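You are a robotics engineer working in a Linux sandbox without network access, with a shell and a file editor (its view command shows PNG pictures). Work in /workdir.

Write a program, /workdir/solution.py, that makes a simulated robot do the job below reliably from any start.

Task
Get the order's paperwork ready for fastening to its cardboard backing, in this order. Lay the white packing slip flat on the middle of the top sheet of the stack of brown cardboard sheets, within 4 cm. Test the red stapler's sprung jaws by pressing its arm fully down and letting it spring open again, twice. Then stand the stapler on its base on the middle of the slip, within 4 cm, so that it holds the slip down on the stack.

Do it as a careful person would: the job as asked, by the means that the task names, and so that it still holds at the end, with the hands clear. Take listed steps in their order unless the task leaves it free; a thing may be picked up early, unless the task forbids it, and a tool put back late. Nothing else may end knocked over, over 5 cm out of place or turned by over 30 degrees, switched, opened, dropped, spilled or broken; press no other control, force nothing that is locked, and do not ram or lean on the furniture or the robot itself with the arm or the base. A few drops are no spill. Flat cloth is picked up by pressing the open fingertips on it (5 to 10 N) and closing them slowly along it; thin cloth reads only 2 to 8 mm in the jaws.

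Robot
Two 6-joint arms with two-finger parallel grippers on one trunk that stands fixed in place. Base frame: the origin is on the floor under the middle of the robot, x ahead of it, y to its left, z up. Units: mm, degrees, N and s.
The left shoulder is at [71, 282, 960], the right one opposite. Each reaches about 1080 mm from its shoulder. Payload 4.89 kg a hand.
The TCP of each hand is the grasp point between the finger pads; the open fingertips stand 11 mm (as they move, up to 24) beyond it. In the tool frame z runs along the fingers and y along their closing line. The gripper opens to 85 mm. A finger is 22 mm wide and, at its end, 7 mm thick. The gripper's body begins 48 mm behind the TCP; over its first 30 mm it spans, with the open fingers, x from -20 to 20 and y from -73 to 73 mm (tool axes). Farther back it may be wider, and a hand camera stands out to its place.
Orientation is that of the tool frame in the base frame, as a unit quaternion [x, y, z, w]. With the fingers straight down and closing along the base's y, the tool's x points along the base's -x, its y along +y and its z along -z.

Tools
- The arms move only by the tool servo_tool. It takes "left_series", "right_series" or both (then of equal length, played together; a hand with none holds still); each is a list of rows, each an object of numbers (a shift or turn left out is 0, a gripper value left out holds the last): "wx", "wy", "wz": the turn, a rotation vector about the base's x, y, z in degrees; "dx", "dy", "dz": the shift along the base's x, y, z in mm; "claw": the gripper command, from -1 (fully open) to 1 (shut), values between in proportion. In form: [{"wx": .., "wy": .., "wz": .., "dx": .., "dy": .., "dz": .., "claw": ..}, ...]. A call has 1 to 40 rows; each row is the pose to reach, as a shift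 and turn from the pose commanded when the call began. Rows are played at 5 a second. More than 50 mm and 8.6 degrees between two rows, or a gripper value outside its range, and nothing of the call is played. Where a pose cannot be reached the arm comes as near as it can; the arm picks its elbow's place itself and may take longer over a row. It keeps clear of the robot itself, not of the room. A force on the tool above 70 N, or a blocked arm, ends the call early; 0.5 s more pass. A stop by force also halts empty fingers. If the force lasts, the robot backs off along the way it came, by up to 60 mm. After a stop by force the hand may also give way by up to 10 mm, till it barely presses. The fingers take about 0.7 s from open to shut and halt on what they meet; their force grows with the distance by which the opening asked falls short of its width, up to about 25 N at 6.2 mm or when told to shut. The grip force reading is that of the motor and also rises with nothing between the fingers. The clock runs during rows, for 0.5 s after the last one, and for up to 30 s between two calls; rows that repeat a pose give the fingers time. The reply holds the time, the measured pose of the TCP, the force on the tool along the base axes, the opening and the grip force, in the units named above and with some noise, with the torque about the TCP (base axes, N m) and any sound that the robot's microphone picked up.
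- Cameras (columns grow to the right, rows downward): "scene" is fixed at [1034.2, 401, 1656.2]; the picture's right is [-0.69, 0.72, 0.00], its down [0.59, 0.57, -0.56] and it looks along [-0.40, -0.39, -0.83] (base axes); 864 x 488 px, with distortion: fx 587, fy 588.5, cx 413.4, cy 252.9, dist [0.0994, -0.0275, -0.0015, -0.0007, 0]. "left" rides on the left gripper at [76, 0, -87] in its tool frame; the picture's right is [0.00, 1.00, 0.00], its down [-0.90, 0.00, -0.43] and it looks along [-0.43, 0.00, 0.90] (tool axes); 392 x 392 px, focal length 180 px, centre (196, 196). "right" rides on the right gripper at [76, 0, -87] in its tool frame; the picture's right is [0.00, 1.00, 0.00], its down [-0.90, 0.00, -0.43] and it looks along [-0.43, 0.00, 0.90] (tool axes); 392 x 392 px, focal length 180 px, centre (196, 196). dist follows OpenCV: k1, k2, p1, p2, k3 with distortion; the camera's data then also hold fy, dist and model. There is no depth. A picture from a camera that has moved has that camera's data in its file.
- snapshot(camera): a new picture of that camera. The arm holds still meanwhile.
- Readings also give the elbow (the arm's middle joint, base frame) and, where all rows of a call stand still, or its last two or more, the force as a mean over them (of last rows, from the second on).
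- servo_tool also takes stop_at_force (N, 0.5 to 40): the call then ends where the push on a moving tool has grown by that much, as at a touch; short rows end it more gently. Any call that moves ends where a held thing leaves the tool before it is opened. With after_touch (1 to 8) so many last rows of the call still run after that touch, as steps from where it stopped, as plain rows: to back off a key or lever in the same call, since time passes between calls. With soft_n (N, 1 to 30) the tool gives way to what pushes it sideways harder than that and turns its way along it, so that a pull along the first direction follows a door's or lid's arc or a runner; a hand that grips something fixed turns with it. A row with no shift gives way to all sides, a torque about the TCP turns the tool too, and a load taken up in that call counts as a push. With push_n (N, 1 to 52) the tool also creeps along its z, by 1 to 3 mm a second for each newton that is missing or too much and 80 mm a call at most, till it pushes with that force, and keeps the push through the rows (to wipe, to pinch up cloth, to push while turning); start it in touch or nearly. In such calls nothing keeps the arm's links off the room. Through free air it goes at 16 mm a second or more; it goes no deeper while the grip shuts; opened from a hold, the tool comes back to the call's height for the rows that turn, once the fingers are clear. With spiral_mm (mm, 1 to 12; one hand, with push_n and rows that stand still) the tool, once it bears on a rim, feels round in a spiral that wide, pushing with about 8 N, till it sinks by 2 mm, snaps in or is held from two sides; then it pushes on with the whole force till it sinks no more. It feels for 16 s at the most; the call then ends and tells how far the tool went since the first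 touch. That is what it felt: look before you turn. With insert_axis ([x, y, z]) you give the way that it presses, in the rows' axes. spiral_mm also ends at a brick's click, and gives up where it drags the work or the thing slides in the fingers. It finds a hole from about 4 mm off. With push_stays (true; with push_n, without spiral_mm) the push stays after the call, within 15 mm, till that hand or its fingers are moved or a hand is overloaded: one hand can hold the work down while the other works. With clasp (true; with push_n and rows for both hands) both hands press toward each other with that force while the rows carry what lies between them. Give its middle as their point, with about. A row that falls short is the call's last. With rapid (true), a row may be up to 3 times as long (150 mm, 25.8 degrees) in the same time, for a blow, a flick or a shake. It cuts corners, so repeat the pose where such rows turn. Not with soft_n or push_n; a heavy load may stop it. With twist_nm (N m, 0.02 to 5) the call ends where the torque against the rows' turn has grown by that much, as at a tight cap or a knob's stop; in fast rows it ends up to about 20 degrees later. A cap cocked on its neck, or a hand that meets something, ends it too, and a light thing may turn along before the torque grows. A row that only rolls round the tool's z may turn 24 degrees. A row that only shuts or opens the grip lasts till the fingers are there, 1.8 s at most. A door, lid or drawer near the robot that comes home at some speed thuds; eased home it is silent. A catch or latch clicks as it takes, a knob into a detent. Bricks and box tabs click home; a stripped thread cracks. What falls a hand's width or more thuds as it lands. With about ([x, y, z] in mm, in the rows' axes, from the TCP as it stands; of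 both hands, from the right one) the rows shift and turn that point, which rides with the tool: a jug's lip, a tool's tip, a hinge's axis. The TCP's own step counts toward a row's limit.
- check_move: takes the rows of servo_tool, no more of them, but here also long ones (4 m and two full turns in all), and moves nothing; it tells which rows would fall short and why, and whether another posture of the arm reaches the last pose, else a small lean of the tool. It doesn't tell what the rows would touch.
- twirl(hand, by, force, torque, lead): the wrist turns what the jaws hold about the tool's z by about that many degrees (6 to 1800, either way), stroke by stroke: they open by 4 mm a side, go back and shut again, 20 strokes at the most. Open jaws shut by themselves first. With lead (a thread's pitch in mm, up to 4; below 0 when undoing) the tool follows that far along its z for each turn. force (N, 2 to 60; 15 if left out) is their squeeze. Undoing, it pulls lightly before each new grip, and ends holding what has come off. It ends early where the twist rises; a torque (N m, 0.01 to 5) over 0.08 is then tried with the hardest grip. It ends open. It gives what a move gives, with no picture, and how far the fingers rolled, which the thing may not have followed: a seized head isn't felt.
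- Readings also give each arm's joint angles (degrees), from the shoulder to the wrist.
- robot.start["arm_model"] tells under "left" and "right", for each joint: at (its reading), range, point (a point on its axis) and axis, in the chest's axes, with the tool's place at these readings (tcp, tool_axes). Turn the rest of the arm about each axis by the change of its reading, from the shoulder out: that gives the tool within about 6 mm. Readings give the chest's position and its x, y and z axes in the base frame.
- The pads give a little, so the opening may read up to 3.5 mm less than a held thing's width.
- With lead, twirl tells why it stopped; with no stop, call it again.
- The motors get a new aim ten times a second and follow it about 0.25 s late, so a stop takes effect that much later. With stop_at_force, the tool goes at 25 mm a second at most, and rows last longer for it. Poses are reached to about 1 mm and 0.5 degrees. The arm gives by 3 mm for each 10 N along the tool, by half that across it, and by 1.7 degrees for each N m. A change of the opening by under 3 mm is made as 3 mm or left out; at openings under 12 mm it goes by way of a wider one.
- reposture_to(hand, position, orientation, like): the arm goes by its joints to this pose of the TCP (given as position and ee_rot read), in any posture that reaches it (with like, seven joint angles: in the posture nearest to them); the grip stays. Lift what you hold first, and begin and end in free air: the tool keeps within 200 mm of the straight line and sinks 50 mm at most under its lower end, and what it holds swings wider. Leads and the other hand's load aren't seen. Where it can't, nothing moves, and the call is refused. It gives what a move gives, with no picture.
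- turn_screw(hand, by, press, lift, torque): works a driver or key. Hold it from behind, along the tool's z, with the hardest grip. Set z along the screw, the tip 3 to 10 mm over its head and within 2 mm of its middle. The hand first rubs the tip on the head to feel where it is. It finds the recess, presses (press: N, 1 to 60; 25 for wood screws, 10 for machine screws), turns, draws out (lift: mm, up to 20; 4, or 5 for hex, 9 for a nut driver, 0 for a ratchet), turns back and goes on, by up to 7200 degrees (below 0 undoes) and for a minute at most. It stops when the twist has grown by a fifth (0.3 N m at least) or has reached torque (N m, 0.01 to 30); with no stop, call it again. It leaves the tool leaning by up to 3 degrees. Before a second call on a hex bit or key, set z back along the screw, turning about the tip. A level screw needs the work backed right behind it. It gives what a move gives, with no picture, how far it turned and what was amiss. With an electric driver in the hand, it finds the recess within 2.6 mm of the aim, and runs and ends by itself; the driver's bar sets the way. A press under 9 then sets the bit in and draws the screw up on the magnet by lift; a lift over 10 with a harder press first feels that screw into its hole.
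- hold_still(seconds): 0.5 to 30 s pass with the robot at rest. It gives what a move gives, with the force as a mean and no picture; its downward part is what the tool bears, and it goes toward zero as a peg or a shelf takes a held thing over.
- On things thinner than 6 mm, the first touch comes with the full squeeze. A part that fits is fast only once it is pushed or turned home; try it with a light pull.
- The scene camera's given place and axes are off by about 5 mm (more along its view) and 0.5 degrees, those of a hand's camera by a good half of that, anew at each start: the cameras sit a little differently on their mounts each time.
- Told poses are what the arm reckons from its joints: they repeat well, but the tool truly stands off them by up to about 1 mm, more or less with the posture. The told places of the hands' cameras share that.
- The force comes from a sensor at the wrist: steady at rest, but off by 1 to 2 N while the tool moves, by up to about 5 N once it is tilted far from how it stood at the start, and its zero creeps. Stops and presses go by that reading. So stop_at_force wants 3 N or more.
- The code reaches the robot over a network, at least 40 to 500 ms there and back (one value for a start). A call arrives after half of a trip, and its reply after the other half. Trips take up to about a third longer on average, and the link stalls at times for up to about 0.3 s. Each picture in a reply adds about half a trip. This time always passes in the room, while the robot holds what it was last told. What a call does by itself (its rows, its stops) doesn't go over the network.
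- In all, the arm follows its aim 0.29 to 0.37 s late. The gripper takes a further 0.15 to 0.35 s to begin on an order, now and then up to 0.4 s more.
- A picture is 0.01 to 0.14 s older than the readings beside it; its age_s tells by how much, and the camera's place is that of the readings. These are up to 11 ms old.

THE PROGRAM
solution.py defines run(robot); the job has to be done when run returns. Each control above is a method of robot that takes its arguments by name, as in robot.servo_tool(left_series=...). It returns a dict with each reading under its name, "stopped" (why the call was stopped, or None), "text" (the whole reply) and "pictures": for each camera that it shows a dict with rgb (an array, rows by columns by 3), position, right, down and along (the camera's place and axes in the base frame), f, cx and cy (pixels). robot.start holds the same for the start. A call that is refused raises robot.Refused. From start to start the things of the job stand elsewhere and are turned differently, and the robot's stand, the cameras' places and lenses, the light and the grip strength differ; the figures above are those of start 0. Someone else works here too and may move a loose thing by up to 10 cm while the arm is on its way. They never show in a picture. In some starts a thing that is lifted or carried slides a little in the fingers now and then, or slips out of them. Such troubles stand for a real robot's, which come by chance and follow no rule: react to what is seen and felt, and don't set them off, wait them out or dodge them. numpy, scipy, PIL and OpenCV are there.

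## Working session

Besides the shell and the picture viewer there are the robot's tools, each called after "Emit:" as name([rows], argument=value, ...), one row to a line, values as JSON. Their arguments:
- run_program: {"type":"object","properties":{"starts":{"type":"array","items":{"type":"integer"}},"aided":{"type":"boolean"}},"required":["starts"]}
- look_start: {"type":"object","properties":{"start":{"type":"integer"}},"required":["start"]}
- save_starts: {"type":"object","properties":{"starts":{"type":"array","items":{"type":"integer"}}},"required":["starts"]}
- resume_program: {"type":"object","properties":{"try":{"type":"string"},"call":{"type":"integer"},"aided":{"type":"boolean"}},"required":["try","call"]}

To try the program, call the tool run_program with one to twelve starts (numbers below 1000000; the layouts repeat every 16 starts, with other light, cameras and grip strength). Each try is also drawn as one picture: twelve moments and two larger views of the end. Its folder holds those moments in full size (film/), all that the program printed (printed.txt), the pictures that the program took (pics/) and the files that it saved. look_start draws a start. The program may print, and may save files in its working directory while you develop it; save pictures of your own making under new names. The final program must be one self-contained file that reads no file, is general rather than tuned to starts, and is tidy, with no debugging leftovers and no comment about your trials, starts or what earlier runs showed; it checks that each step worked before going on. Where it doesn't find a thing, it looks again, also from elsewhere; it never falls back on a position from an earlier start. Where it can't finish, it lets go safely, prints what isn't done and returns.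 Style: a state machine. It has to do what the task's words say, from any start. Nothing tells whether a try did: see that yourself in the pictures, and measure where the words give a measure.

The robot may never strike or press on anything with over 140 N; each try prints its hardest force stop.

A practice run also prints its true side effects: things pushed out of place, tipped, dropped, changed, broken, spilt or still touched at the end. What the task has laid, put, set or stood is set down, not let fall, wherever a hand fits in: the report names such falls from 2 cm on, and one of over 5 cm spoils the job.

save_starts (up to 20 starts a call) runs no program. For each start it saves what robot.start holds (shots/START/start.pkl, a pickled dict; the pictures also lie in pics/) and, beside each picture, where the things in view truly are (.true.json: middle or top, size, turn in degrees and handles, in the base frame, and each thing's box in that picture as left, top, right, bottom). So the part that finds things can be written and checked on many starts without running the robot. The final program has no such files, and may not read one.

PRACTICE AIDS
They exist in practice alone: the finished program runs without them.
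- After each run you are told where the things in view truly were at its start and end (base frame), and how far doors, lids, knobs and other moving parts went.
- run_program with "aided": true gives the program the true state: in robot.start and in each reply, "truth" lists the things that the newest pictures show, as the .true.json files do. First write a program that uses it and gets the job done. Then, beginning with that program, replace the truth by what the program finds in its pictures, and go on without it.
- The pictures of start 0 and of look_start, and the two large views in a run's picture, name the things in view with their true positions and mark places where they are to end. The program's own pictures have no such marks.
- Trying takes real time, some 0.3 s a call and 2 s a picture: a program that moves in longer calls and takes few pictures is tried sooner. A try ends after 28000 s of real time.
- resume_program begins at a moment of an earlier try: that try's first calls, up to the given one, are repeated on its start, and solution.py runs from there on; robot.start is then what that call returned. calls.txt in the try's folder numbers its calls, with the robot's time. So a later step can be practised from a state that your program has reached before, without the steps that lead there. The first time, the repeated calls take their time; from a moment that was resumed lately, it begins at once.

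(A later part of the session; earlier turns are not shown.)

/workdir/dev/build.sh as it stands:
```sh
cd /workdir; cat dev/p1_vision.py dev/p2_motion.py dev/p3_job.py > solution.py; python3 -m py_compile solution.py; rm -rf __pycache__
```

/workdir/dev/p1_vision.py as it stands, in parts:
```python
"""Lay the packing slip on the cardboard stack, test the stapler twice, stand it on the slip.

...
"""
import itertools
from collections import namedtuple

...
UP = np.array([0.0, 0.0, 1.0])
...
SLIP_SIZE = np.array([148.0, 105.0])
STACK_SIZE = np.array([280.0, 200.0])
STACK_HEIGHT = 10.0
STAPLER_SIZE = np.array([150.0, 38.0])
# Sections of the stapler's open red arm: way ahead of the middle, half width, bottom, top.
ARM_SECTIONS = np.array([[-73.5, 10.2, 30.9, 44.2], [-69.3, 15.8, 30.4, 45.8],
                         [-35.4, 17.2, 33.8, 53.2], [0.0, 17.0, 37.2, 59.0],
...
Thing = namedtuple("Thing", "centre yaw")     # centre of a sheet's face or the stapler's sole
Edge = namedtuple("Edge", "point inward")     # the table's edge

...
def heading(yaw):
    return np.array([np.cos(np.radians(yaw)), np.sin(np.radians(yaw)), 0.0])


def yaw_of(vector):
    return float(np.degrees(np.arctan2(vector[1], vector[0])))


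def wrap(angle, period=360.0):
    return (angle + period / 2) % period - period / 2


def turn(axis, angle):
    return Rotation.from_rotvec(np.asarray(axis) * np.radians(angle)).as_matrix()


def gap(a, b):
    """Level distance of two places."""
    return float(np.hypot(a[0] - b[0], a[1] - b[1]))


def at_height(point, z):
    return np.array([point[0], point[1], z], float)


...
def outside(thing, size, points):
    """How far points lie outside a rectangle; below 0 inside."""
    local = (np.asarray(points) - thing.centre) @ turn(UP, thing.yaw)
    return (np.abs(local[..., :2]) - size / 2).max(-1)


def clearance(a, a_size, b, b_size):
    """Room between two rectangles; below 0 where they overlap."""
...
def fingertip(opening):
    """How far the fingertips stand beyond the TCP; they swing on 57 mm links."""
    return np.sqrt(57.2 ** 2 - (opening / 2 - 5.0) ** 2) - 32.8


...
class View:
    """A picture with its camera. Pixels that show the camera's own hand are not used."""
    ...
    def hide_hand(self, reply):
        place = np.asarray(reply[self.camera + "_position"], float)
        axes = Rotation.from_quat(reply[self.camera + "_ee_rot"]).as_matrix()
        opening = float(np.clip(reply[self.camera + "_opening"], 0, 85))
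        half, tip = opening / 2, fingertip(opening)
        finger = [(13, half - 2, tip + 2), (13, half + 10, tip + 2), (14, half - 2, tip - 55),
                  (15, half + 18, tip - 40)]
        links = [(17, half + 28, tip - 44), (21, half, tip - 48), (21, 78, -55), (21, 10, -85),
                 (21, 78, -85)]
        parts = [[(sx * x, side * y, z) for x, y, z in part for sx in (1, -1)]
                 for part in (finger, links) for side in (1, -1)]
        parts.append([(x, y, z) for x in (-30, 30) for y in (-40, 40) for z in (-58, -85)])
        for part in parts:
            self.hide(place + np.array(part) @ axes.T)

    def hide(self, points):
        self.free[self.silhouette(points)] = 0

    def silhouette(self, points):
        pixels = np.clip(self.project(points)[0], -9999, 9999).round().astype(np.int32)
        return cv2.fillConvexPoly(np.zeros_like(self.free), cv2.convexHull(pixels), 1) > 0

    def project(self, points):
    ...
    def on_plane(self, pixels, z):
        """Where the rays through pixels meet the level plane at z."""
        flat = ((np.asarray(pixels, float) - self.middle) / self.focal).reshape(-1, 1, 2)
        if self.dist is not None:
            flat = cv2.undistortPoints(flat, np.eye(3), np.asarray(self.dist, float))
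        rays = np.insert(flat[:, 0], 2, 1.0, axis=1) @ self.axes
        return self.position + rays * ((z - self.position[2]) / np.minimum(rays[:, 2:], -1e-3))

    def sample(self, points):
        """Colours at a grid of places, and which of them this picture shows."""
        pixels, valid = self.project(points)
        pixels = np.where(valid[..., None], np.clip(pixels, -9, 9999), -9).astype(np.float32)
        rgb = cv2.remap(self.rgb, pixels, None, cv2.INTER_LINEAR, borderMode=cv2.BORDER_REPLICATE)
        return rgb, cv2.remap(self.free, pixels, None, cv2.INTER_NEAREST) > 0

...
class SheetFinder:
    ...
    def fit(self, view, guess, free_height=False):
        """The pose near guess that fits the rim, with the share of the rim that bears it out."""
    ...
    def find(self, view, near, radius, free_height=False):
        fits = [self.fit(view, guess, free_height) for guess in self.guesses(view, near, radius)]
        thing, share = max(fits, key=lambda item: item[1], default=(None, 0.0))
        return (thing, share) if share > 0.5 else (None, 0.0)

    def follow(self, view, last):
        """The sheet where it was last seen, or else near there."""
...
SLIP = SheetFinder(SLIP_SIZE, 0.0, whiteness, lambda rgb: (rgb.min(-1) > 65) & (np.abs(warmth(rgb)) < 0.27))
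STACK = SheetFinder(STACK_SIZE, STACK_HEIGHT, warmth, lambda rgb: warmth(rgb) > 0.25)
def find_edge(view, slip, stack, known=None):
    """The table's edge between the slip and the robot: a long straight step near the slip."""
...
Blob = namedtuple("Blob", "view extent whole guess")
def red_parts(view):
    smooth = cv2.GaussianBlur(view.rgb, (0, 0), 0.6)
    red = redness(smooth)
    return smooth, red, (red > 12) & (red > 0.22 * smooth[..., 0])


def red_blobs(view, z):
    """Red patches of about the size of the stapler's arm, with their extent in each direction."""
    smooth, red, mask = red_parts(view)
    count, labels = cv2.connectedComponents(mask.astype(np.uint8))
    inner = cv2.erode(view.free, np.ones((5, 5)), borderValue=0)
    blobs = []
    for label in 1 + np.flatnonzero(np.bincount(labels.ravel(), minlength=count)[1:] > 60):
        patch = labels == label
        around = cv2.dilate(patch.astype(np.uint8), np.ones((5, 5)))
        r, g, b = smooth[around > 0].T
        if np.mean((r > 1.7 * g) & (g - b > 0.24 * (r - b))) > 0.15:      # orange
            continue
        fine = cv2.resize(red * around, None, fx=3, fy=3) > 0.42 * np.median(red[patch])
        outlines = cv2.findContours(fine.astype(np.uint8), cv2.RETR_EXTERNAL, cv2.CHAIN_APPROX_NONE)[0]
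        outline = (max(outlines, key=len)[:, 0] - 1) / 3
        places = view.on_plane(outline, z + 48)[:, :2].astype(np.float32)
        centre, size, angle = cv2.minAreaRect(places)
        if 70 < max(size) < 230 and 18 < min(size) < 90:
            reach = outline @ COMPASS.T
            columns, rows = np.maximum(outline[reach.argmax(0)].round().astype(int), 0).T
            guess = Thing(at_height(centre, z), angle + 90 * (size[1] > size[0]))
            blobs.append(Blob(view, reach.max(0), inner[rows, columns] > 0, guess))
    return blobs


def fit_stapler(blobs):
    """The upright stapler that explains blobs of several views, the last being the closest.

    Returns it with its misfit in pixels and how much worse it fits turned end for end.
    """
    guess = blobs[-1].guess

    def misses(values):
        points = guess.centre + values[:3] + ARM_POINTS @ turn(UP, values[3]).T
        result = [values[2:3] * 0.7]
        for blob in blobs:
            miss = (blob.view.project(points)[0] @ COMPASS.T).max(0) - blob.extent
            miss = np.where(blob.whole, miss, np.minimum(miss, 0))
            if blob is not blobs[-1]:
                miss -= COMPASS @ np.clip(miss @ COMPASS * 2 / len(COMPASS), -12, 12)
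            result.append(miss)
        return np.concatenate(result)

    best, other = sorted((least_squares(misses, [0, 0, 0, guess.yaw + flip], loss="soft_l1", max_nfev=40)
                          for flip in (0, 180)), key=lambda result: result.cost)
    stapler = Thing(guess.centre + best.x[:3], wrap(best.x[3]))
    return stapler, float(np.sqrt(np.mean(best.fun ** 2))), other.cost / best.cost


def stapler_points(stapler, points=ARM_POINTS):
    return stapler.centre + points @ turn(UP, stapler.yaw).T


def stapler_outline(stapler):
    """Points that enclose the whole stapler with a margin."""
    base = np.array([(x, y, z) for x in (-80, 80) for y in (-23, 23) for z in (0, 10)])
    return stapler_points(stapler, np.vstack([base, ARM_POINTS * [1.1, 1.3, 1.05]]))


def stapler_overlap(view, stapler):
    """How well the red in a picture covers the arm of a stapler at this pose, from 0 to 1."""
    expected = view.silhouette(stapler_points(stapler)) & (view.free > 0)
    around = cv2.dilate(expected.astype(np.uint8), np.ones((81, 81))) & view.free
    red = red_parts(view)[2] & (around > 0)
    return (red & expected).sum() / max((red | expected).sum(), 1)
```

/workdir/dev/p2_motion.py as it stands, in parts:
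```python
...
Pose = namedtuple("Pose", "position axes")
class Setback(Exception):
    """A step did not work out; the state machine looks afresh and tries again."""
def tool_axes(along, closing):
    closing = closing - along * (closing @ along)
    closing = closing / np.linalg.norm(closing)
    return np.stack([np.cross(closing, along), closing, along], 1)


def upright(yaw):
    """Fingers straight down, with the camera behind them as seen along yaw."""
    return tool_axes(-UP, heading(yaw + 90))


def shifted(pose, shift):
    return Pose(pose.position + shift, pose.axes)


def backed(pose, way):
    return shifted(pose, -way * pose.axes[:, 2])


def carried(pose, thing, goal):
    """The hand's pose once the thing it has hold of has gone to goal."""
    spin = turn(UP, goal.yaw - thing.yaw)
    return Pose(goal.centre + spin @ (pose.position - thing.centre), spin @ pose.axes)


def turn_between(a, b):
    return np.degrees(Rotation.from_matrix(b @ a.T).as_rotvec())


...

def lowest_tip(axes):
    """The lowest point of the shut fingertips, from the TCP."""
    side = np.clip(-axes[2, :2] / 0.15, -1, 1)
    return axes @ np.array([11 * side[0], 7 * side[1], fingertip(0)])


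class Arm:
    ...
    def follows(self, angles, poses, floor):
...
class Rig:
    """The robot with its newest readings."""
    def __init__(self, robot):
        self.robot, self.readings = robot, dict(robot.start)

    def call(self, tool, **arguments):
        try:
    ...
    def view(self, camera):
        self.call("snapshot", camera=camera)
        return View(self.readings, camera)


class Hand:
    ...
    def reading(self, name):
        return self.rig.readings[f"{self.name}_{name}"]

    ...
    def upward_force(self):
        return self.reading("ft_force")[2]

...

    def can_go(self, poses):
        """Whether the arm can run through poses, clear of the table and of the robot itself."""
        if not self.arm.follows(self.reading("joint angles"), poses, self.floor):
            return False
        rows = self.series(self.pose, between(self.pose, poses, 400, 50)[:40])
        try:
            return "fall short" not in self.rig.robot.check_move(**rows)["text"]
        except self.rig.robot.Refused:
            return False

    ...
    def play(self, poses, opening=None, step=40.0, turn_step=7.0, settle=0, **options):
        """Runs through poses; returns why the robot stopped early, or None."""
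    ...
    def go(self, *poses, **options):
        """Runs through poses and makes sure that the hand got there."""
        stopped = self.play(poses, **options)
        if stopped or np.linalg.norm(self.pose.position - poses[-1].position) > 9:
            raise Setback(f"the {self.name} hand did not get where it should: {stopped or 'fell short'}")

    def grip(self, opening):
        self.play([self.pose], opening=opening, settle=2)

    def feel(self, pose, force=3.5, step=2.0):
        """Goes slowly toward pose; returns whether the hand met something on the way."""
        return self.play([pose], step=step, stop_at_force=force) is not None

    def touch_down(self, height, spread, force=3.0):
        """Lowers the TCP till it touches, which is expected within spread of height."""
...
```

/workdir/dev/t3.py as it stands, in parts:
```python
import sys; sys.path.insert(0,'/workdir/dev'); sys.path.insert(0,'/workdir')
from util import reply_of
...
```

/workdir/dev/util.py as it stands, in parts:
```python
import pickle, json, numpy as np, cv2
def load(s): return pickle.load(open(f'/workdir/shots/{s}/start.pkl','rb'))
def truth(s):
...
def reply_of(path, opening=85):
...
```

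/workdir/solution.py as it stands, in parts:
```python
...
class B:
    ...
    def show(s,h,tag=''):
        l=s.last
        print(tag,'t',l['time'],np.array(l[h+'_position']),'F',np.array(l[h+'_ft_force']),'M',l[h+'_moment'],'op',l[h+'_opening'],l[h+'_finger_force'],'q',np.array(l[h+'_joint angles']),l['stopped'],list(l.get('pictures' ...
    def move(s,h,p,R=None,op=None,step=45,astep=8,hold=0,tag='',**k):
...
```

```bash
cd /workdir
python3 - <<'EOF'
p='dev/p1_vision.py'; s=open(p).read()
s=s.replace("import itertools\n","import copy\nimport itertools\n")
s=s.replace('''        for part in parts:
            self.hide(place + np.array(part) @ axes.T)

    def hide(self, points):
        self.free[self.silhouette(points)] = 0
''','''        for part in parts:
            self.free[self.silhouette(place + np.array(part) @ axes.T)] = 0

    def without(self, points):
        """This picture without the pixels that a body around points covers."""
        view = copy.copy(self)
        view.free = self.free * ~self.silhouette(points)
        return view
''')
s=s.replace('''    def sample(self, points):''','''    def levelled(self, point, z):
        """The place at height z that this camera sees in line with point."""
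        return self.position + (point - self.position) * (z - self.position[2]) / (point[2] - self.position[2])

    def sample(self, points):''')
s=s.replace('''            guess = Thing(at_height(centre, z), angle + 90 * (size[1] > size[0]))
            blobs.append(Blob(view, reach.max(0), inner[rows, columns] > 0, guess))
''','''            guess = Thing(at_height(centre, z), angle + 90 * (size[1] > size[0]))
            whole = inner[rows, columns] > 0
            if whole.mean() > 0.5:
                blobs.append(Blob(view, reach.max(0), whole, guess))
''')
s=s.replace("view.on_plane(outline, z + 48)","view.on_plane(outline, z + ARM_HEIGHT)")
s=s.replace('''STAPLER_SIZE = np.array([150.0, 38.0])
''','''STAPLER_SIZE = np.array([150.0, 38.0])
ARM_HEIGHT = 47.0       # of the middle of the stapler's arm
''')
s=s.replace('''    """The upright stapler that explains blobs of several views, the last being the closest.

    Returns it with its misfit in pixels and how much worse it fits turned end for end.
    """
''','''    """The upright stapler that explains blobs of several views, and its misfit in pixels.

    The last blob gives the place; the others help to tell one end from the other.
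    """
''')
s=s.replace('''    best, other = sorted((least_squares(misses, [0, 0, 0, guess.yaw + flip], loss="soft_l1", max_nfev=40)
                          for flip in (0, 180)), key=lambda result: result.cost)
    stapler = Thing(guess.centre + best.x[:3], wrap(best.x[3]))
    return stapler, float(np.sqrt(np.mean(best.fun ** 2))), other.cost / best.cost
''','''    best = min((least_squares(misses, [0, 0, 0, guess.yaw + flip], loss="soft_l1", max_nfev=40)
                for flip in (0, 180)), key=lambda result: result.cost)
    return Thing(guess.centre + best.x[:3], wrap(best.x[3])), float(np.sqrt(np.mean(best.fun ** 2)))
''')
i=s.index("def stapler_overlap")
s=s[:i]+'''def red_shift(view, points):
    """The shift that lays a body around points best on the red in a close picture; None if none does."""
    free = view.free > 0
    around = cv2.dilate(view.silhouette(points).astype(np.uint8), np.ones((101, 101))) > 0
    red = red_parts(view)[2] & around & free

    def overlap(shift):
        expected = view.silhouette(points + shift) & free
        return np.count_nonzero(red & expected) / max(np.count_nonzero(red | expected), 1)

    best = np.zeros(3)
    ways = [np.array(way) @ view.axes for way in itertools.product((0, 1, -1), repeat=3)]
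    for step in (12, 12, 12, 6, 6, 3, 3, 1.5):
        best = max((best + step * way for way in ways), key=overlap)
    return best if overlap(best) > 0.5 else None
'''
open(p,'w').write(s)

p='dev/p2_motion.py'; s=open(p).read()
s=s.replace('''def lowest_tip(axes):
    """The lowest point of the shut fingertips, from the TCP."""
    side = np.clip(-axes[2, :2] / 0.15, -1, 1)
    return axes @ np.array([11 * side[0], 7 * side[1], fingertip(0)])
''','''def touching(point, axes, opening=0.0):
    """The pose in which the lowest part of the fingertips is at point."""
    side = np.clip(-axes[2, :2] / 0.15, -1, 1)
    return Pose(point - axes @ [11 * side[0], (opening / 2 + 7) * side[1], fingertip(opening)], axes)
''')
s=s.replace('''def shifted(pose, shift):''','''def leaning(axes, toward, angle):
    """Axes with the fingertips swung toward a compass direction."""
    return turn(heading(toward - 90), angle) @ axes


def shifted(pose, shift):''')
s=s.replace('''        self.robot, self.readings = robot, dict(robot.start)
''','''        self.robot, self.readings = robot, dict(robot.start)
        self.scene_shift = np.zeros(3)      # corrects the scene camera's given place
''')
s=s.replace('''        return View(self.readings, camera)
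''','''        view = View(self.readings, camera)
        if camera == "scene":
            view.position = view.position + self.scene_shift
        return view
''')
s=s.replace('''    def feel(self, pose,''','''    def weigh(self):
        """The upward force on the hand, as a mean at rest."""
        self.play([self.pose], settle=2)
        return self.upward_force

    def feel(self, pose,''')
open(p,'w').write(s)
EOF
cat > dev/p3_job.py <<'EOF'
# ---------------------------------------------------------------- the job

TRAVEL_HEIGHT = 170.0       # of the TCP over the table on long ways
CARRY_HEIGHT = 27.0         # of a carried thing over the stack: room for it to slide in the fingers
OVERHANG = 43.0             # of the slip over the table's edge when it is taken
DRAG_OPENING = 38.0
STAPLER_OPENING = 62.0
PRESS_POINT = np.array([44.0, 0.0, 56.5])       # on the stapler's arm, from the middle of its sole
PRESSES = 2
ALLOWED = 40.0              # off the middle
GOOD_ENOUGH = 28.0
MAX_SETBACKS = 16
MAX_STEPS = 100

SlipPlan = namedtuple("SlipPlan", "hand place tilt")
StaplerPlan = namedtuple("StaplerPlan", "hand pose roll goal", defaults=(0.0, None))


class Job:
    """The state machine. Each state is a method that returns the next state."""

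    def __init__(self, robot):
        self.rig = Rig(robot)
        self.hands = [Hand(self.rig, name) for name in ("left", "right")]
        self.table = None           # height of the table's top
        self.slip = self.stack = self.stapler = self.edge = None
        self.stack_views = []       # of the stack, by a hand's camera and by the scene camera
        self.blobs = []             # recent sightings of the stapler
        self.plan = None            # for the thing that is being handled
        self.put_back = None        # while a thing is held: how to let go of it safely
        self.table_felt = self.laid = self.stood = False
        self.presses = self.setbacks = 0

    def run(self):
        state = self.survey
        for _ in range(MAX_STEPS):
            print(f"{self.rig.readings['time']:6.1f} s  {state.__name__}")
            try:
                state = state()
            except (Setback, ArithmeticError, ValueError, cv2.error) as setback:
                print("setback:", setback)
                self.setbacks += 1
                state = self.recover
            if state is None or self.setbacks > MAX_SETBACKS:
                break
        if state is not None:
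            self.give_up()

    # ------------------------------------------------------------ getting about

    def resting(self, point):
        """The place on the table or the stack where something at point rests."""
        on_stack = self.stack is not None and outside(self.stack, STACK_SIZE, point) < 0
        return at_height(point, self.table + STACK_HEIGHT * on_stack)

    def other(self, hand):
        return self.hands[hand is self.hands[0]]

    def route(self, hand, poses):
        return hand.route(poses, -np.inf if self.table is None else self.table + TRAVEL_HEIGHT)

    def travel(self, hand, poses, opening=None):
        """Brings a hand to the first of poses that it can get to."""
        way = next(filter(None, (self.route(hand, [pose]) for pose in poses)), None)
        if way is None:
            raise Setback(f"no clear way for the {hand.name} hand")
        hand.go(*way, opening=opening)

    def park(self, hand):
        if np.linalg.norm(hand.pose.position - hand.home.position) > 20:
            self.travel(hand, [hand.home], opening=85)

    def withdraw(self, hand):
        """Backs a low hand out along its fingers."""
        here = hand.pose
        if self.table is not None and here.position[2] < self.table + 130:
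            hand.play([shifted(here, 8 * UP), shifted(backed(here, 60), 30 * UP)], step=15)

    def look_down(self, point, yaw=None, height=200.0):
        """A picture from over a place, by whichever hand gets there."""
        for hand in sorted(self.hands, key=lambda h: gap(h.pose.position, point)):
            self.park(self.other(hand))
            bearing = hand.bearing(point)
            for lean, facing in ((0, bearing if yaw is None else yaw), (0, bearing), (20, bearing), (35, bearing)):
                axes = leaning(upright(facing), facing, lean)
                way = self.route(hand, [Pose(point - axes @ [-50, 0, height], axes)])
                if way:
                    hand.go(*way, opening=85)
                    return hand.view()
        return None

    def views(self, near=None):
        """Pictures from one place after another, for as long as the caller needs more."""
        yield self.rig.view("scene")
        for hand in self.hands:
            self.park(hand)
        yield self.rig.view("scene")
        level = self.hands[0].home.position[2] - 300 if self.table is None else self.table
        places = [(x, y, level) for x in (450, 700, 900) for y in (250, 0, -250)]
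        if near is not None:
            places = [near] + sorted(places, key=lambda place: gap(place, near))
        for place in places:
            view = self.look_down(np.array(place, float), height=240)
            if view is not None:
                yield view

    # ------------------------------------------------------------ finding things

    def middle(self, view, z):
        """Middle and radius of the part of the work area that a picture shows."""
        if view.camera == "scene":
            return np.array([680.0, 0.0, z]), 560
        return view.on_plane(view.middle - [0, 60], z)[0], 350

    def spot_slip(self, view, anywhere=True):
        """Updates the slip's place from a picture; returns whether it shows the slip."""
        if self.stapler is not None:
            view = view.without(stapler_outline(self.stapler))
        slip = SLIP.follow(view, self.slip)
        if slip is None and anywhere:
            slip = SLIP.find(view, *self.middle(view, self.table + STACK_HEIGHT / 2))[0]
        if slip is not None:
            slip = Thing(view.levelled(slip.centre, self.resting(slip.centre)[2]), slip.yaw)
            self.slip = SLIP.fit(view, slip)[0] or slip
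        return slip is not None

    def spot_stack(self, view, anywhere=True):
        stack = self.stack and STACK.follow(view, self.stack)
        if stack is None and anywhere:
            stack = STACK.find(view, *self.middle(view, self.table + STACK_HEIGHT))[0]
        self.stack = stack or self.stack
        return stack is not None

    def spot_stapler(self, view):
        def rested(stapler):
            arm = stapler.centre + ARM_HEIGHT * UP
            return Thing(view.levelled(arm, self.resting(arm)[2] + ARM_HEIGHT) - ARM_HEIGHT * UP, stapler.yaw)

        fits = []
        for blob in red_blobs(view, self.table):
            blob = blob._replace(guess=rested(blob.guess))
            stapler, misfit = fit_stapler([blob])
            size = np.hypot(*np.ptp(view.project(stapler_points(stapler))[0], axis=0))
            print("   # stapler", view.camera, stapler.centre.round(1), rested(stapler).centre.round(1), round(stapler.yaw, 1), "misfit", round(misfit, 2), "size", round(size), "whole", blob.whole.mean().round(2))
            if misfit < 1.0 + 0.012 * size:
                fits.append((misfit, stapler, blob))
        if fits:
            _, stapler, blob = min(fits, key=lambda fit: fit[0])
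            self.blobs = [old for old in self.blobs if gap(old.guess.centre, blob.guess.centre) < 30
                          and abs(wrap(old.guess.yaw - blob.guess.yaw, 180)) < 12][-2:] + [blob]
            self.stapler = rested(fit_stapler(self.blobs)[0] if len(self.blobs) > 1 else stapler)
        return bool(fits)

    def seek(self, name, spot, last, first=None):
        """Looks for a thing till it is found: in the first picture, if given, then from elsewhere."""
        if not (first and spot(first)) and not any(map(spot, self.views(last and last.centre))):
            self.setbacks += MAX_SETBACKS // 3
            raise Setback(f"the {name} is nowhere to be seen")

    def seek_slip(self, first=None):
        self.seek("slip", self.spot_slip, self.slip, first)

    def seek_stack(self, first=None):
        self.seek("stack", self.spot_stack, self.stack, first)

    def seek_stapler(self, first=None):
        self.seek("stapler", self.spot_stapler, self.stapler, first)

    def slip_has_moved(self, hand):
        """Whether the slip is seen elsewhere, now that the hand has come close to it."""
        close = SLIP.fit(hand.view(), self.slip)[0]
        print("   # close", close and (close.centre - self.slip.centre).round(1))
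        if close is not None:
            return False
        seen = SLIP.follow(self.rig.view("scene"), self.slip)
        print("   # scene", seen and (seen.centre - self.slip.centre).round(1))
        return seen is not None and gap(seen.centre, self.slip.centre) > 20

    def stapler_has_moved(self, hand):
        shift = red_shift(hand.view(), stapler_points(self.stapler))
        print("   # red shift", None if shift is None else shift.round(1))
        return shift is None or gap(shift, (0, 0)) > 20

    def set_table(self, height):
        """Takes a better height for the table, and makes the scene camera agree with the hand's."""
        self.table = height
        for hand in self.hands:
            hand.floor = height + 75
        self.stack = self.stack and Thing(at_height(self.stack.centre, height + STACK_HEIGHT), self.stack.yaw)
        self.slip = Thing(self.resting(self.slip.centre), self.slip.yaw)
        seen = [STACK.follow(view, self.stack) for view in self.stack_views]
        if seen and None not in seen:
            self.stack = seen[0]
            if gap(seen[0].centre, seen[1].centre) < 35:
                self.rig.scene_shift = seen[0].centre - seen[1].centre
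        print("   # table", round(height, 1), self.stack and self.stack.centre.round(1), self.rig.scene_shift.round(1))

    def gauge_table(self, view):
        """The table's height, from how large the slip looks."""
        top = self.hands[0].arm.points[0][2]
        fits = [SLIP.find(view, *self.middle(view, top - below), True) for below in (320, 240, 160, 80)]
        slip = max(fits, key=lambda fit: fit[1])[0]
        if slip is not None:
            self.slip = slip
            self.set_table(slip.centre[2])
        return slip is not None

    # ------------------------------------------------------------ states: looking

    def survey(self):
        """Finds the table, its edge and the three things."""
        self.stack_views, self.rig.scene_shift = [], np.zeros(3)
        self.seek("slip", self.gauge_table, None)
        scene = self.rig.view("scene")
        self.seek_stack(scene)
        close = self.look_down(self.stack.centre)
        self.stack_views = [close, scene] if close else []
        view = self.look_down(self.slip.centre, height=170)
        slip = view and SLIP.find(view, self.slip.centre, 130, True)[0]
        if slip is None:
            raise Setback("the slip was not seen from close by")
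        self.slip = slip
        self.set_table(slip.centre[2])
        self.spot_stapler(scene)

        def spot_edge(picture):
            self.edge = find_edge(picture, self.slip, self.stack)
            return self.edge is not None

        self.seek("table's edge", spot_edge, self.slip, view)
        return self.plan_slip

    def review(self):
        """Measures how things lie, and chooses the first step that is still to be done."""
        view = self.look_down(self.stack.centre, yaw_of(self.edge.inward))
        self.seek_stack(view)
        self.seek_stapler(view)
        self.seek_slip(view)
        slip_off, stapler_off = self.offsets()
        print(f"slip {slip_off:.0f} mm from the stack's middle, stapler {stapler_off:.0f} mm from the slip's")
        self.laid = slip_off < GOOD_ENOUGH
        self.stood &= self.laid and stapler_off < GOOD_ENOUGH
        if not self.laid:
            if clearance(self.stapler, STAPLER_SIZE, self.stack, STACK_SIZE) < -5:
                return self.take_stapler
            return self.shift_slip if self.slip_meets_stack() else self.plan_slip
        if self.presses < PRESSES:
            return self.test_stapler
        return self.finish if self.stood else self.take_stapler

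    def offsets(self):
        return gap(self.slip.centre, self.stack.centre), gap(self.stapler.centre, self.slip.centre)

    def slip_meets_stack(self):
        return clearance(self.slip, SLIP_SIZE, self.stack, STACK_SIZE) < 4

    def finish(self):
        """Takes the hands away and makes sure that all is still in place."""
        for hand in self.hands:
            self.park(hand)
        view = self.rig.view("scene")
        seen = [spot(view) for spot in (self.spot_stapler, self.spot_slip, self.spot_stack)]
        print("   # last", seen, np.round(self.offsets()))
        if max(self.offsets()) > ALLOWED:
            raise Setback("something has moved")
        print("done: the slip lies on the stack, and the tested stapler stands on it")
        return None

    # ------------------------------------------------------------ states: the slip

    def slip_poses(self, hand, slip, tilt, target):
        """The hand's poses for taking a slip by the end that lies behind it, and for laying it on target."""
        ahead = heading(slip.yaw)
        side = 1 if hand.name == "left" else -1

        def pose(centre, way, height, angle):
            along = turn(np.cross(UP, ahead), angle) @ ahead
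            return Pose(centre + (way - SLIP_SIZE[0] / 2) * ahead + height * UP, tool_axes(along, side * UP))

        target = target - 6 * ahead     # the slip creeps outward in the fingers as it is lifted
        way, height = SLIP_SIZE[0] * (1 - np.cos(np.radians(tilt))), SLIP_SIZE[0] * np.sin(np.radians(tilt))
        steep = max(tilt, 42)
        return {"over": pose(slip.centre, -24, 110, tilt),
                "before": pose(slip.centre, -24, 7, tilt),
                "grip": pose(slip.centre, 3, 7, tilt),
                "lifted": pose(slip.centre, way + 6, height + STACK_HEIGHT + CARRY_HEIGHT, tilt),
                "hover": pose(target, way + 3, height + CARRY_HEIGHT, tilt),
                "resting": pose(target, way + 3, height - 1, tilt),
                "lower": pose(target, 10, 44, (tilt + steep) / 2),
                "low": pose(target, 5, 35, steep),
                "out": pose(target, -34, 31, steep),
                "away": pose(target, -40, 110, steep)}

    def on_edge(self, point):
        """The slip as it stands out over the table's edge, next to point."""
        inward = self.edge.inward
        shift = SLIP_SIZE[0] / 2 - OVERHANG - (point - self.edge.point) @ inward
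        return Thing(at_height(point + shift * inward, self.table), yaw_of(inward))

    def plan_slip(self):
        """Chooses a place on the table's edge where a hand can take the slip by its faces."""
        foot, inward = self.on_edge(self.slip.centre), self.edge.inward
        along = np.cross(UP, inward)
        along *= np.sign(along @ foot.centre)      # away from the trunk
        options = sorted(itertools.product((28, 34, 42), range(0, 321, 40)), key=lambda o: 30 * o[0] + o[1])
        for hand in sorted(self.hands, key=lambda h: gap(h.arm.points[0], foot.centre + self.stack.centre)):
            self.park(self.other(hand))
            for tilt, way in options:
                place = Thing(foot.centre + along * way, foot.yaw)
                over, before, *further = self.slip_poses(hand, place, tilt, self.stack.centre).values()
                spare = shifted(before, -12 * inward - 12 * along - 4 * UP)
                if self.route(hand, [Pose(place.centre + 150 * UP, upright(place.yaw)), over, spare, before, *further]):
                    self.plan = SlipPlan(hand, place, tilt)
                    print("   # plan", hand.name, tilt, way, place.centre.round(), round(yaw_of(inward), 1))
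                    return self.slide_slip
        raise Setback("no hand can take the slip at the table's edge")

    def drag(self, hand, point, axes, opening, goal, force):
        """One stroke toward goal, with the fingertips pressed on the slip at point."""
        start = touching(point, axes, opening)
        self.travel(hand, [shifted(start, 24 * UP)], opening)
        height = hand.touch_down(start.position[2], 16)
        if not self.slip_has_moved(hand):
            if not self.table_felt and not self.slip_meets_stack():
                self.set_table(self.table + height - start.position[2])
                self.table_felt = True
            hand.play([hand.pose], settle=3, push_n=force, insert_axis=[0, 0, -1])
            end = carried(hand.pose, self.slip, Thing(at_height(goal.centre, self.slip.centre[2]), goal.yaw))
            hand.play([end], step=6, turn_step=2.5, push_n=force, insert_axis=[0, 0, -1])
            self.slip = Thing(self.resting(goal.centre), goal.yaw)
        hand.go(shifted(hand.pose, 12 * UP))

    def look_at_slip(self, hand, axes):
        """Lifts the hand to where it sees the whole slip; returns the picture, if that shows it."""
        for height in (110, 220):
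            self.travel(hand, [Pose(self.slip.centre - axes @ [45, 0, height], axes)])
            view = hand.view()
            if self.spot_slip(view, anywhere=False):
                return view
        return None

    def next_stroke(self, place):
        """Where to slide the slip next: toward place, but out to the edge first if something is in the way."""
        way, spin = at_height(place.centre - self.slip.centre, 0), wrap(place.yaw - self.slip.yaw)
        way *= min(1.1, 130 / np.linalg.norm(way))      # the slip lags a little behind the fingers
        swept = [Thing(self.slip.centre + share * way, self.slip.yaw + share * spin) for share in np.linspace(0, 1, 9)]
        others = [(self.stack, STACK_SIZE), (self.stapler, STAPLER_SIZE)]
        if all(clearance(slip, SLIP_SIZE, thing, size) > 8 for slip in swept for thing, size in others if thing):
            return swept[-1]
        outward = max((place.centre - self.slip.centre) @ self.edge.inward, -90)
        return Thing(self.slip.centre + outward * self.edge.inward, self.slip.yaw)

    def slide_slip(self):
        """Slides the slip till its end stands out over the table's edge."""
        hand, place, _ = self.plan
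        for _ in range(12):
            view = self.look_at_slip(hand, upright(place.yaw))
            if view is None or self.slip_meets_stack():
                raise Setback("the slip is not where it should be")
            self.edge = find_edge(view, self.slip, self.stack, self.edge) or self.edge
            place = self.on_edge(place.centre)
            self.slip = Thing(self.slip.centre, place.yaw + wrap(self.slip.yaw - place.yaw, 180))
            miss = (place.centre - self.slip.centre) @ turn(UP, place.yaw)
            print("   # slide", self.slip.centre.round(1), round(self.slip.yaw, 1), miss.round(1), round(place.yaw, 1))
            if abs(miss[0]) < 7 and abs(miss[1]) < 14 and abs(place.yaw - self.slip.yaw) < 7:
                return self.take_slip
            self.drag(hand, self.slip.centre + 20 * self.edge.inward, upright(self.slip.yaw), DRAG_OPENING,
                      self.next_stroke(place), 4.5)
        raise Setback("the slip does not follow the fingertips")

    def take_slip(self):
        hand, _, tilt = self.plan
        poses = self.slip_poses(hand, self.slip, tilt, self.stack.centre)
        hand.go(Pose(self.slip.centre + 150 * UP, hand.pose.axes), poses["over"], opening=50)
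        hand.go(poses["before"], step=20)
        if self.slip_has_moved(hand) or hand.feel(poses["grip"], 6, step=5):
            hand.go(poses["before"], poses["over"], step=20)
            raise Setback("the fingers did not get round the slip's end")
        hand.grip(0)
        print("   # wedge", hand.opening, hand.reading("ft_force"))
        if not 3 < hand.opening < 25:       # the flat slip keeps the slanted fingers apart
            hand.grip(50)
            hand.go(poses["before"], poses["over"], step=15)
            raise Setback("the slip is not between the fingers")
        self.put_back = self.put_slip_back
        hand.go(poses["lifted"], step=12)
        print("   # lifted", hand.opening, hand.reading("finger_force"))
        return self.lay_slip

    def holds_slip(self):
        return self.plan.hand.opening > 0.1

    def lay_slip(self):
        hand, _, tilt = self.plan
        for _ in range(3):
            aim = self.stack
            if self.holds_slip():
                hand.go(self.slip_poses(hand, self.slip, tilt, aim.centre)["hover"], step=25)
            if not self.holds_slip():
                raise Setback("the slip has slid out of the fingers")
            seen = self.spot_stack(self.rig.view("scene"), anywhere=False)
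            print("   # hover", hand.opening, seen, self.stack.centre.round(1), (self.stack.centre - aim.centre).round(1))
            if gap(aim.centre, self.stack.centre) < 10:
                self.stack = aim
                break
        self.let_slip_down(self.stack.centre)
        return self.review

    def let_slip_down(self, target):
        """Rests the slip's far end, eases the grip, lets the near end down and draws the finger out."""
        hand, _, tilt = self.plan
        poses = self.slip_poses(hand, self.slip, tilt, target)
        hand.go(shifted(poses["resting"], 12 * UP), step=8)
        hand.go(poses["resting"], step=3)
        hand.grip(13)
        self.put_back, self.slip = None, Thing(target, self.slip.yaw)
        hand.go(poses["lower"], step=4, turn_step=2)
        hand.go(poses["low"], opening=20, step=3, turn_step=2)
        height = hand.touch_down(touching(target, hand.pose.axes, 20).position[2], 12)
        print("   # lay touch", round(height - touching(target, hand.pose.axes, 20).position[2], 1))
        hand.go(shifted(hand.pose, 2 * UP), Pose(at_height(poses["out"].position, height + 2), hand.pose.axes), step=3)
        hand.go(poses["away"], step=25)

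    def put_slip_back(self):
        hand = self.plan.hand
        below = self.resting(hand.pose.position + 60 * heading(self.slip.yaw))
        if self.holds_slip():
            inside = (below - self.edge.point) @ self.edge.inward
            self.let_slip_down(below + max(SLIP_SIZE[0] / 2 + 15 - inside, 0) * self.edge.inward)
        else:
            self.slip = Thing(below, self.slip.yaw)

    def hold_stack(self, hand):
        """Pins the top sheet with a fingertip, in the corner on that hand's side."""
        side = np.sign(hand.home.position[1])
        grid = np.array(list(itertools.product(np.linspace(-1, 1, 9), repeat=2))) * (STACK_SIZE / 2 - 20)
        spots = self.stack.centre + np.insert(grid, 2, 0, axis=1) @ turn(UP, self.stack.yaw).T
        apart = side * (spots - self.stack.centre)[:, 1]
        free = (outside(self.slip, SLIP_SIZE, spots) > 20) & (outside(self.stapler, STAPLER_SIZE, spots) > 55)
        if not (free & (apart > 95)).any():
            raise Setback("there is no room to hold the stack")
        spot = spots[np.where(free, apart, -np.inf).argmax()]
        aside = leaning(upright(0), -90 * side, 15)
        poses = [touching(spot, leaning(aside, 0, lean)) for lean in (0, 15)]
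        self.travel(hand, [shifted(pose, 24 * UP) for pose in poses], opening=0)
        hand.touch_down(touching(spot, hand.pose.axes).position[2], 8)
        hand.play([hand.pose], settle=5, push_n=14, push_stays=True, insert_axis=[0, 0, -1])
        if hand.upward_force < 8:
            raise Setback("the stack is not held")

    def shift_slip(self):
        """While one hand holds the stack, the other slides the slip to its middle, or off its rim."""
        hand = self.hands[int(self.slip.centre[1] < self.stack.centre[1])]
        self.park(hand)
        self.hold_stack(self.other(hand))
        grid = np.array(list(itertools.product(np.linspace(-0.5, 0.5, 21), repeat=2))) * SLIP_SIZE
        for _ in range(6):
            spots = self.slip.centre + np.insert(grid, 2, 0, axis=1) @ turn(UP, self.slip.yaw).T
            depth = -np.maximum(outside(self.slip, SLIP_SIZE, spots), outside(self.stack, STACK_SIZE, spots))
            way = at_height(self.stack.centre - self.slip.centre, 0)
            if depth.max() > 12:
                point = spots[(depth - 0.05 * np.hypot(*grid.T)).argmax()]
                way *= min(1.25, 70 / np.linalg.norm(way))
            else:
                point, way = self.slip.centre, -60 * self.edge.inward
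            bearing = hand.bearing(point)
            options = (leaning(upright(bearing), bearing, lean) for lean in (0, 12, 24))
            axes = next((axes for axes in options if self.route(
                hand, [touching(point + 120 * UP, axes), touching(point, axes), touching(point + way, axes)])), None)
            if axes is None:
                raise Setback("the slip is out of reach")
            print("   # shift", hand.name, self.slip.centre.round(), point.round(), way.round(), depth.max().round())
            self.drag(hand, self.resting(point), axes, 0, Thing(self.slip.centre + way, self.slip.yaw), 6)
            if (self.look_at_slip(hand, axes) is None or not self.slip_meets_stack()
                    or gap(self.slip.centre, self.stack.centre) < GOOD_ENOUGH / 2):
                break
        self.park(hand)
        self.withdraw(self.other(hand))
        return self.review

    # ------------------------------------------------------------ states: the stapler

    def stapler_axes(self):
        """Hands and tool axes with the fingers closing across the stapler, the most upright first."""
        centre, yaw = self.stapler
        ahead, across = heading(yaw), heading(yaw + 90)
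        options = []
        for hand, flip in itertools.product(self.hands, (0, 180)):
            outward = heading(hand.bearing(centre))
            pitch_sign, roll_sign = -np.sign(outward @ ahead), np.sign(outward @ across)
            twist = abs(wrap(yaw + flip - hand.bearing(centre)))
            for pitch, roll in itertools.product(range(0, 49, 8), range(0, 31, 6)):
                axes = turn(across, pitch * pitch_sign) @ turn(ahead, roll * roll_sign) @ upright(yaw + flip)
                cost = pitch + 3 * roll + 0.15 * twist + 0.1 * gap(hand.arm.points[0], centre)
                options.append((cost, hand, axes, roll * roll_sign))
        return [option[1:] for option in sorted(options, key=lambda option: option[0])]

    def press_options(self):
        """Plans for pressing the stapler's arm, each with the further poses that it needs."""
        for hand, axes, _ in self.stapler_axes():
            pose = touching(stapler_points(self.stapler, PRESS_POINT), axes)
            yield StaplerPlan(hand, pose), [shifted(pose, -25 * UP), shifted(pose, 25 * UP)]

    def grip_options(self):
        """Plans for carrying the stapler: onto the slip, or out of the way while the slip is amiss."""
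        if self.laid:
            spin = wrap(self.slip.yaw - self.stapler.yaw, 180)
            goals = [Thing(self.slip.centre, self.stapler.yaw + angle)
                     for angle in (spin, spin - 180 * np.sign(spin), spin / 2, 0)]
        else:
            along = np.cross(UP, self.edge.inward)
            front = self.stack.centre - self.edge.inward * (STACK_SIZE[1] / 2 + 90)
            places = [Thing(self.resting(front + way * along), self.stapler.yaw) for way in (-120, 120)]
            goals = sorted(places, key=lambda place: -gap(place.centre, self.slip.centre))
        for hand, axes, roll in self.stapler_axes():
            nearer = -np.sign(heading(hand.bearing(self.stapler.centre)) @ heading(self.stapler.yaw))
            for way in (0, 15):
                pose = Pose(stapler_points(self.stapler, np.array([way * nearer, 0, ARM_HEIGHT])), axes)
                for goal in goals if hand.reaches([pose]) else ():
                    plan = StaplerPlan(hand, pose, roll, goal)
                    poses = self.carry_poses(plan)
                    yield plan, poses + [backed(poses[-1], 115)]

    def carry_poses(self, plan):
        """The hand's poses with the stapler: lifted, set level, half way, over the goal and down."""
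        level = Pose(plan.pose.position, turn(heading(self.stapler.yaw), -plan.roll) @ plan.pose.axes)
        down = carried(level, self.stapler, plan.goal)
        height = self.table + STACK_HEIGHT + CARRY_HEIGHT + ARM_HEIGHT
        toward = at_height(down.position - level.position, 0)
        toward *= min(0.3, 50 / max(np.linalg.norm(toward), 1))
        lifted = Pose(at_height(level.position + 0.1 * toward, height), plan.pose.axes)
        level = Pose(at_height(level.position + toward, height), level.axes)
        hover = Pose(at_height(down.position, height), down.axes)
        half = Pose((level.position + hover.position) / 2, turn(turn_between(level.axes, hover.axes), 0.5) @ level.axes)
        return [lifted, level, half, hover, down]

    def approach_stapler(self, options):
        """Brings an open hand before the stapler, till a close look bears out the plan for it."""
        for _ in range(6):
            aim = self.stapler
            for plan, further in options():
                hand, pose = plan.hand, plan.pose
                spare = shifted(pose, 10 * heading(hand.bearing(pose.position)))
                poses = [backed(Pose(aim.centre + ARM_HEIGHT * UP, pose.axes), 115), backed(pose, 40), spare, *further]
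                if hand.reaches(poses):
                    self.park(self.other(hand))
                    way = self.route(hand, poses)
                    if way:
                        break
            else:
                raise Setback("no hand reaches the stapler")
            hand.go(*way, opening=STAPLER_OPENING)
            if not self.spot_stapler(hand.view()):
                self.withdraw(hand)
                self.seek_stapler()
            elif gap(aim.centre, self.stapler.centre) < 14 and abs(wrap(aim.yaw - self.stapler.yaw)) < 8:
                self.plan = plan._replace(pose=carried(pose, aim, self.stapler))
                return
        raise Setback("the stapler is not where it was, time and again")

    def test_stapler(self):
        """Presses the arm to its stop and lets it up; a light touch tells that it has sprung open."""
        self.approach_stapler(self.press_options)
        hand, pose = self.plan.hand, self.plan.pose
        print("   # press with", hand.name, pose.axes[:, 2].round(2))
        above = shifted(pose, 10 * UP)
        hand.go(backed(above, 30), opening=0, step=20, settle=1)
        hand.feel(above, 6, step=5)
        while True:
            unloaded = hand.weigh()
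            top = hand.touch_down(pose.position[2], 7)
            print("   # top", round(top - pose.position[2], 1))
            if self.presses == PRESSES:
                break
            if self.stapler_has_moved(hand):
                raise Setback("the stapler is not under the fingertips")
            self.press_arm(hand, unloaded)
            hand.go(Pose(at_height(hand.pose.position, top + 14), hand.pose.axes), step=4)
        hand.go(above, backed(above, 30), step=15)
        self.spot_slip(self.rig.view("scene"), anywhere=False)
        return self.take_stapler if self.offsets()[0] < ALLOWED - 5 else self.review

    def press_arm(self, hand, unloaded):
        """Goes down in short steps till the force rises and the arm gives no more."""
        top = hand.pose.position[2]
        for stroke in (12, 4, 4, 4, 4, 4):
            before = hand.pose.position[2]
            stopped = hand.play([shifted(hand.pose, -stroke * UP)], step=3, settle=2, stop_at_force=22)
            print("   # down", round(top - hand.pose.position[2], 1), round(hand.upward_force - unloaded, 1), stopped)
            if stopped or (hand.upward_force - unloaded > 13 and before - hand.pose.position[2] < 1.2):
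                break
        else:
            raise Setback("the stapler's arm came to no stop")
        travel = top - hand.pose.position[2]
        if travel < 7:
            self.blobs = []
            raise Setback("the stapler's arm hardly gave way")
        self.presses += 1
        print(f"the stapler's arm went down by {travel:.0f} mm to its stop")

    def holds_stapler(self):
        return 24 < self.plan.hand.opening < 44

    def take_stapler(self):
        self.approach_stapler(self.grip_options)
        hand, pose, roll, goal = self.plan
        print("   # grip with", hand.name, pose.axes[:, 2].round(2), "roll", roll, "spin", round(goal.yaw - self.stapler.yaw))
        hand.go(backed(pose, 52), step=25)
        if hand.feel(pose, 6, step=5) or self.stapler_has_moved(hand):
            raise Setback("the stapler is not between the fingers")
        hand.grip(0)
        print("   # gripped", hand.opening, hand.reading("ft_force"))
        if not self.holds_stapler():
            hand.grip(STAPLER_OPENING)
            raise Setback("the fingers did not close on the stapler")
        self.put_back, self.stood = self.put_stapler_back, False
        return self.carry_stapler

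    def carry_stapler(self):
        """Carries the stapler low, rising by as much as it is seen to slide down in the fingers."""
        hand, pose, roll, goal = self.plan
        level = turn(heading(self.stapler.yaw), -roll) @ pose.axes
        arm = (stapler_points(self.stapler) - pose.position) @ level        # in the tool's frame

        def slide():
            shift = red_shift(hand.view(), hand.pose.position + arm @ hand.pose.axes.T)
            return np.zeros(3) if shift is None else shift

        arm += slide() @ hand.pose.axes
        sag = 0.0
        for waypoint, step in zip(self.carry_poses(self.plan)[:-1], (10, 15, 22, 22)):
            hand.go(shifted(waypoint, sag * UP), step=step, turn_step=5)
            if not self.holds_stapler():
                raise Setback("the stapler has slid out of the fingers")
            shift = slide()
            sag = float(np.clip(-shift[2], 0, 30))
            print("   # carry", hand.opening, hand.reading("ft_force"), shift.round(1))
        self.set_stapler_down(goal)
        self.stood = self.laid
        return self.review

    def set_stapler_down(self, place):
        """Lowers the stapler till its weight is taken over, then opens the fingers and backs off."""
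        hand = self.plan.hand
        hanging = hand.weigh()
        for _ in range(4):
            lowest = Pose(at_height(hand.pose.position, self.table + ARM_HEIGHT - 8), hand.pose.axes)
            hand.feel(lowest, 3.5, step=3)
            hand.play([shifted(hand.pose, -1.5 * UP)], settle=2)
            print("   # down", round(hand.pose.position[2] - place.centre[2] - ARM_HEIGHT, 1), round(hand.upward_force - hanging, 1))
            if not self.holds_stapler():
                raise Setback("the stapler has slid out of the fingers")
            if hand.upward_force - hanging > 1.8:
                break
        else:
            raise Setback("nothing took the stapler's weight")
        hand.grip(STAPLER_OPENING)
        self.put_back, self.stapler, self.blobs = None, place, []
        hand.go(backed(hand.pose, 115), step=20)

    def put_stapler_back(self):
        hand = self.plan.hand
        self.blobs = []
        if self.holds_stapler():
            level = self.carry_poses(self.plan)[1]
            hand.play([Pose(at_height(hand.pose.position, level.position[2]), hand.pose.axes),
                       Pose(at_height(self.plan.pose.position, level.position[2]), level.axes)], step=15, turn_step=5)
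            self.set_stapler_down(self.stapler)
        else:
            self.stapler = Thing(self.resting(hand.pose.position), self.stapler.yaw)

    # ------------------------------------------------------------ states: setbacks

    def recover(self):
        """Sets down what is still held and gets the hands clear, to look afresh."""
        put_back, self.put_back = self.put_back, None
        if put_back:
            try:
                put_back()
            except Setback as setback:
                print("setback:", setback)
                self.plan.hand.grip(STAPLER_OPENING)
        for hand in self.hands:
            self.withdraw(hand)
        return self.survey if self.edge is None else self.review

    def give_up(self):
        try:
            self.recover()
            for hand in self.hands:
                self.park(hand)
        except Setback as setback:
            print("setback:", setback)
        steps = {"lay the slip on the stack": self.laid, "test the stapler twice": self.presses == PRESSES,
                 "stand the stapler on the slip": self.stood}
        print("not done:", ", ".join(step for step, done in steps.items() if not done) or "the last check")


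def run(robot):
    Job(robot).run()
EOF
python3 - <<'EOF'
p='/workdir/dev/p2_motion.py'; s=open(p).read()
s=s.replace('''    def can_go(self, poses):''','''    def reaches(self, poses):
        """Whether the arm, from its usual posture, can run through poses."""
        return self.arm.follows(self.rig.robot.start[self.name + "_joint angles"], poses, self.floor)

    def can_go(self, poses):''')
open(p,'w').write(s)
EOF
sh dev/build.sh; python3 -m pyflakes solution.py 2>/dev/null; cat > dev/t4.py <<'EOF'
import sys,time; sys.path.insert(0,'/workdir/dev'); sys.path.insert(0,'/workdir')
from util import reply_of
from solution import *
np.set_printoptions(precision=1,suppress=True)
for f,op,st,yaw in [('007_start1/pics/125_right',0,(933,-129,750),117),('007_start1/pics/152_right',62,(933,-129,750),117),('007_start1/pics/157_right',35,(757,35,770),45),('006_start0/pics/086_right',0,(922,-61,750),-64),('006_start0/pics/119_left',62,(922,-61,750),-64),('006_start0/pics/124_left',35,(749,168,770),-135)]:
    v=View(*reply_of('runs/%s.png'%f,op))
    for d in ((0,0,0),(50,0,0),(-50,0,0),(0,30,0)):
        t=time.time(); T=Thing(np.array(st,float)+turn(UP,yaw)@np.array(d),yaw)
        print(f,d,red_shift(v,stapler_points(T)),round(time.time()-t,2))
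EOF
python3 dev/t4.py
```

```text
007_start1/pics/125_right (0, 0, 0) [-3.2  5.   5.5] 0.01
007_start1/pics/125_right (50, 0, 0) [ 19.2 -42.1   0.3] 0.01
007_start1/pics/125_right (-50, 0, 0) [-15.4  17.5 -54.9] 0.01
007_start1/pics/125_right (0, 30, 0) [ 28.    7.8 -26. ] 0.01
007_start1/pics/152_right (0, 0, 0) [ -0.9  -2.4 -11. ] 0.01
007_start1/pics/152_right (50, 0, 0) [ 21.8 -47.4 -12. ] 0.01
007_start1/pics/152_right (-50, 0, 0) [-13.5  22.8 -11.1] 0.01
007_start1/pics/152_right (0, 30, 0) [ 26.1  11.1 -11.2] 0.01
007_start1/pics/157_right (0, 0, 0) [  2.   -0.1 -32.2] 0.01
007_start1/pics/157_right (50, 0, 0) [-33.8 -34.5 -32. ] 0.01
007_start1/pics/157_right (-50, 0, 0) [ 12.8  12.4 -46.6] 0.01
007_start1/pics/157_right (0, 30, 0) [ 21.8 -20.6 -35.6] 0.01
006_start0/pics/086_right (0, 0, 0) [ 4.  -3.3  4.5] 0.01
006_start0/pics/086_right (50, 0, 0) [-9.4 23.7  5.1] 0.01
006_start0/pics/086_right (-50, 0, 0) [ 26.5 -47.5   1.5] 0.01
006_start0/pics/086_right (0, 30, 0) [-21.8 -19.3   9.8] 0.01
006_start0/pics/119_left (0, 0, 0) [-0.5  1.   1. ] 0.01
006_start0/pics/119_left (50, 0, 0) [-19.5  40.5   2.7] 0.01
006_start0/pics/119_left (-50, 0, 0) [ 21.1 -44.    1.9] 0.01
006_start0/pics/119_left (0, 30, 0) [-25.7 -12.3  -0.1] 0.01
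006_start0/pics/124_left (0, 0, 0) [-2.6  1.7 -8.5] 0.01
006_start0/pics/124_left (50, 0, 0) [ 22.1  21.4 -15.1] 0.01
006_start0/pics/124_left (-50, 0, 0) [-36.5 -33.4  -6.8] 0.01
006_start0/pics/124_left (0, 30, 0) [-29.   13.7 -21.4] 0.01
```

```bash
cd /workdir && python3 - <<'EOF'
p='dev/p3_job.py'; s=open(p).read()
s=s.replace("return shift is None or gap(shift, (0, 0)) > 20","return shift is None or np.linalg.norm(shift * [1, 1, 0.6]) > 19")
open(p,'w').write(s)
EOF
cat > dev/p4_log.py <<'EOF'


import builtins
def print(*a):
    line = " ".join(map(str, a))
    with open("log.txt", "a") as f: f.write(line + "\n")
    if line.startswith(("setback", "done", "not done", "FAULT")): builtins.print(line[:130])
EOF
cat > dev/devbuild.sh <<'EOF'
# dev build: prints go to log.txt in the try's folder; extra files (fault injection) may be appended
cd /workdir; sh dev/build.sh; cat dev/p4_log.py "$@" >> solution.py
EOF
sh dev/devbuild.sh; python3 -c "import solution"
```

```text
(no output)
```

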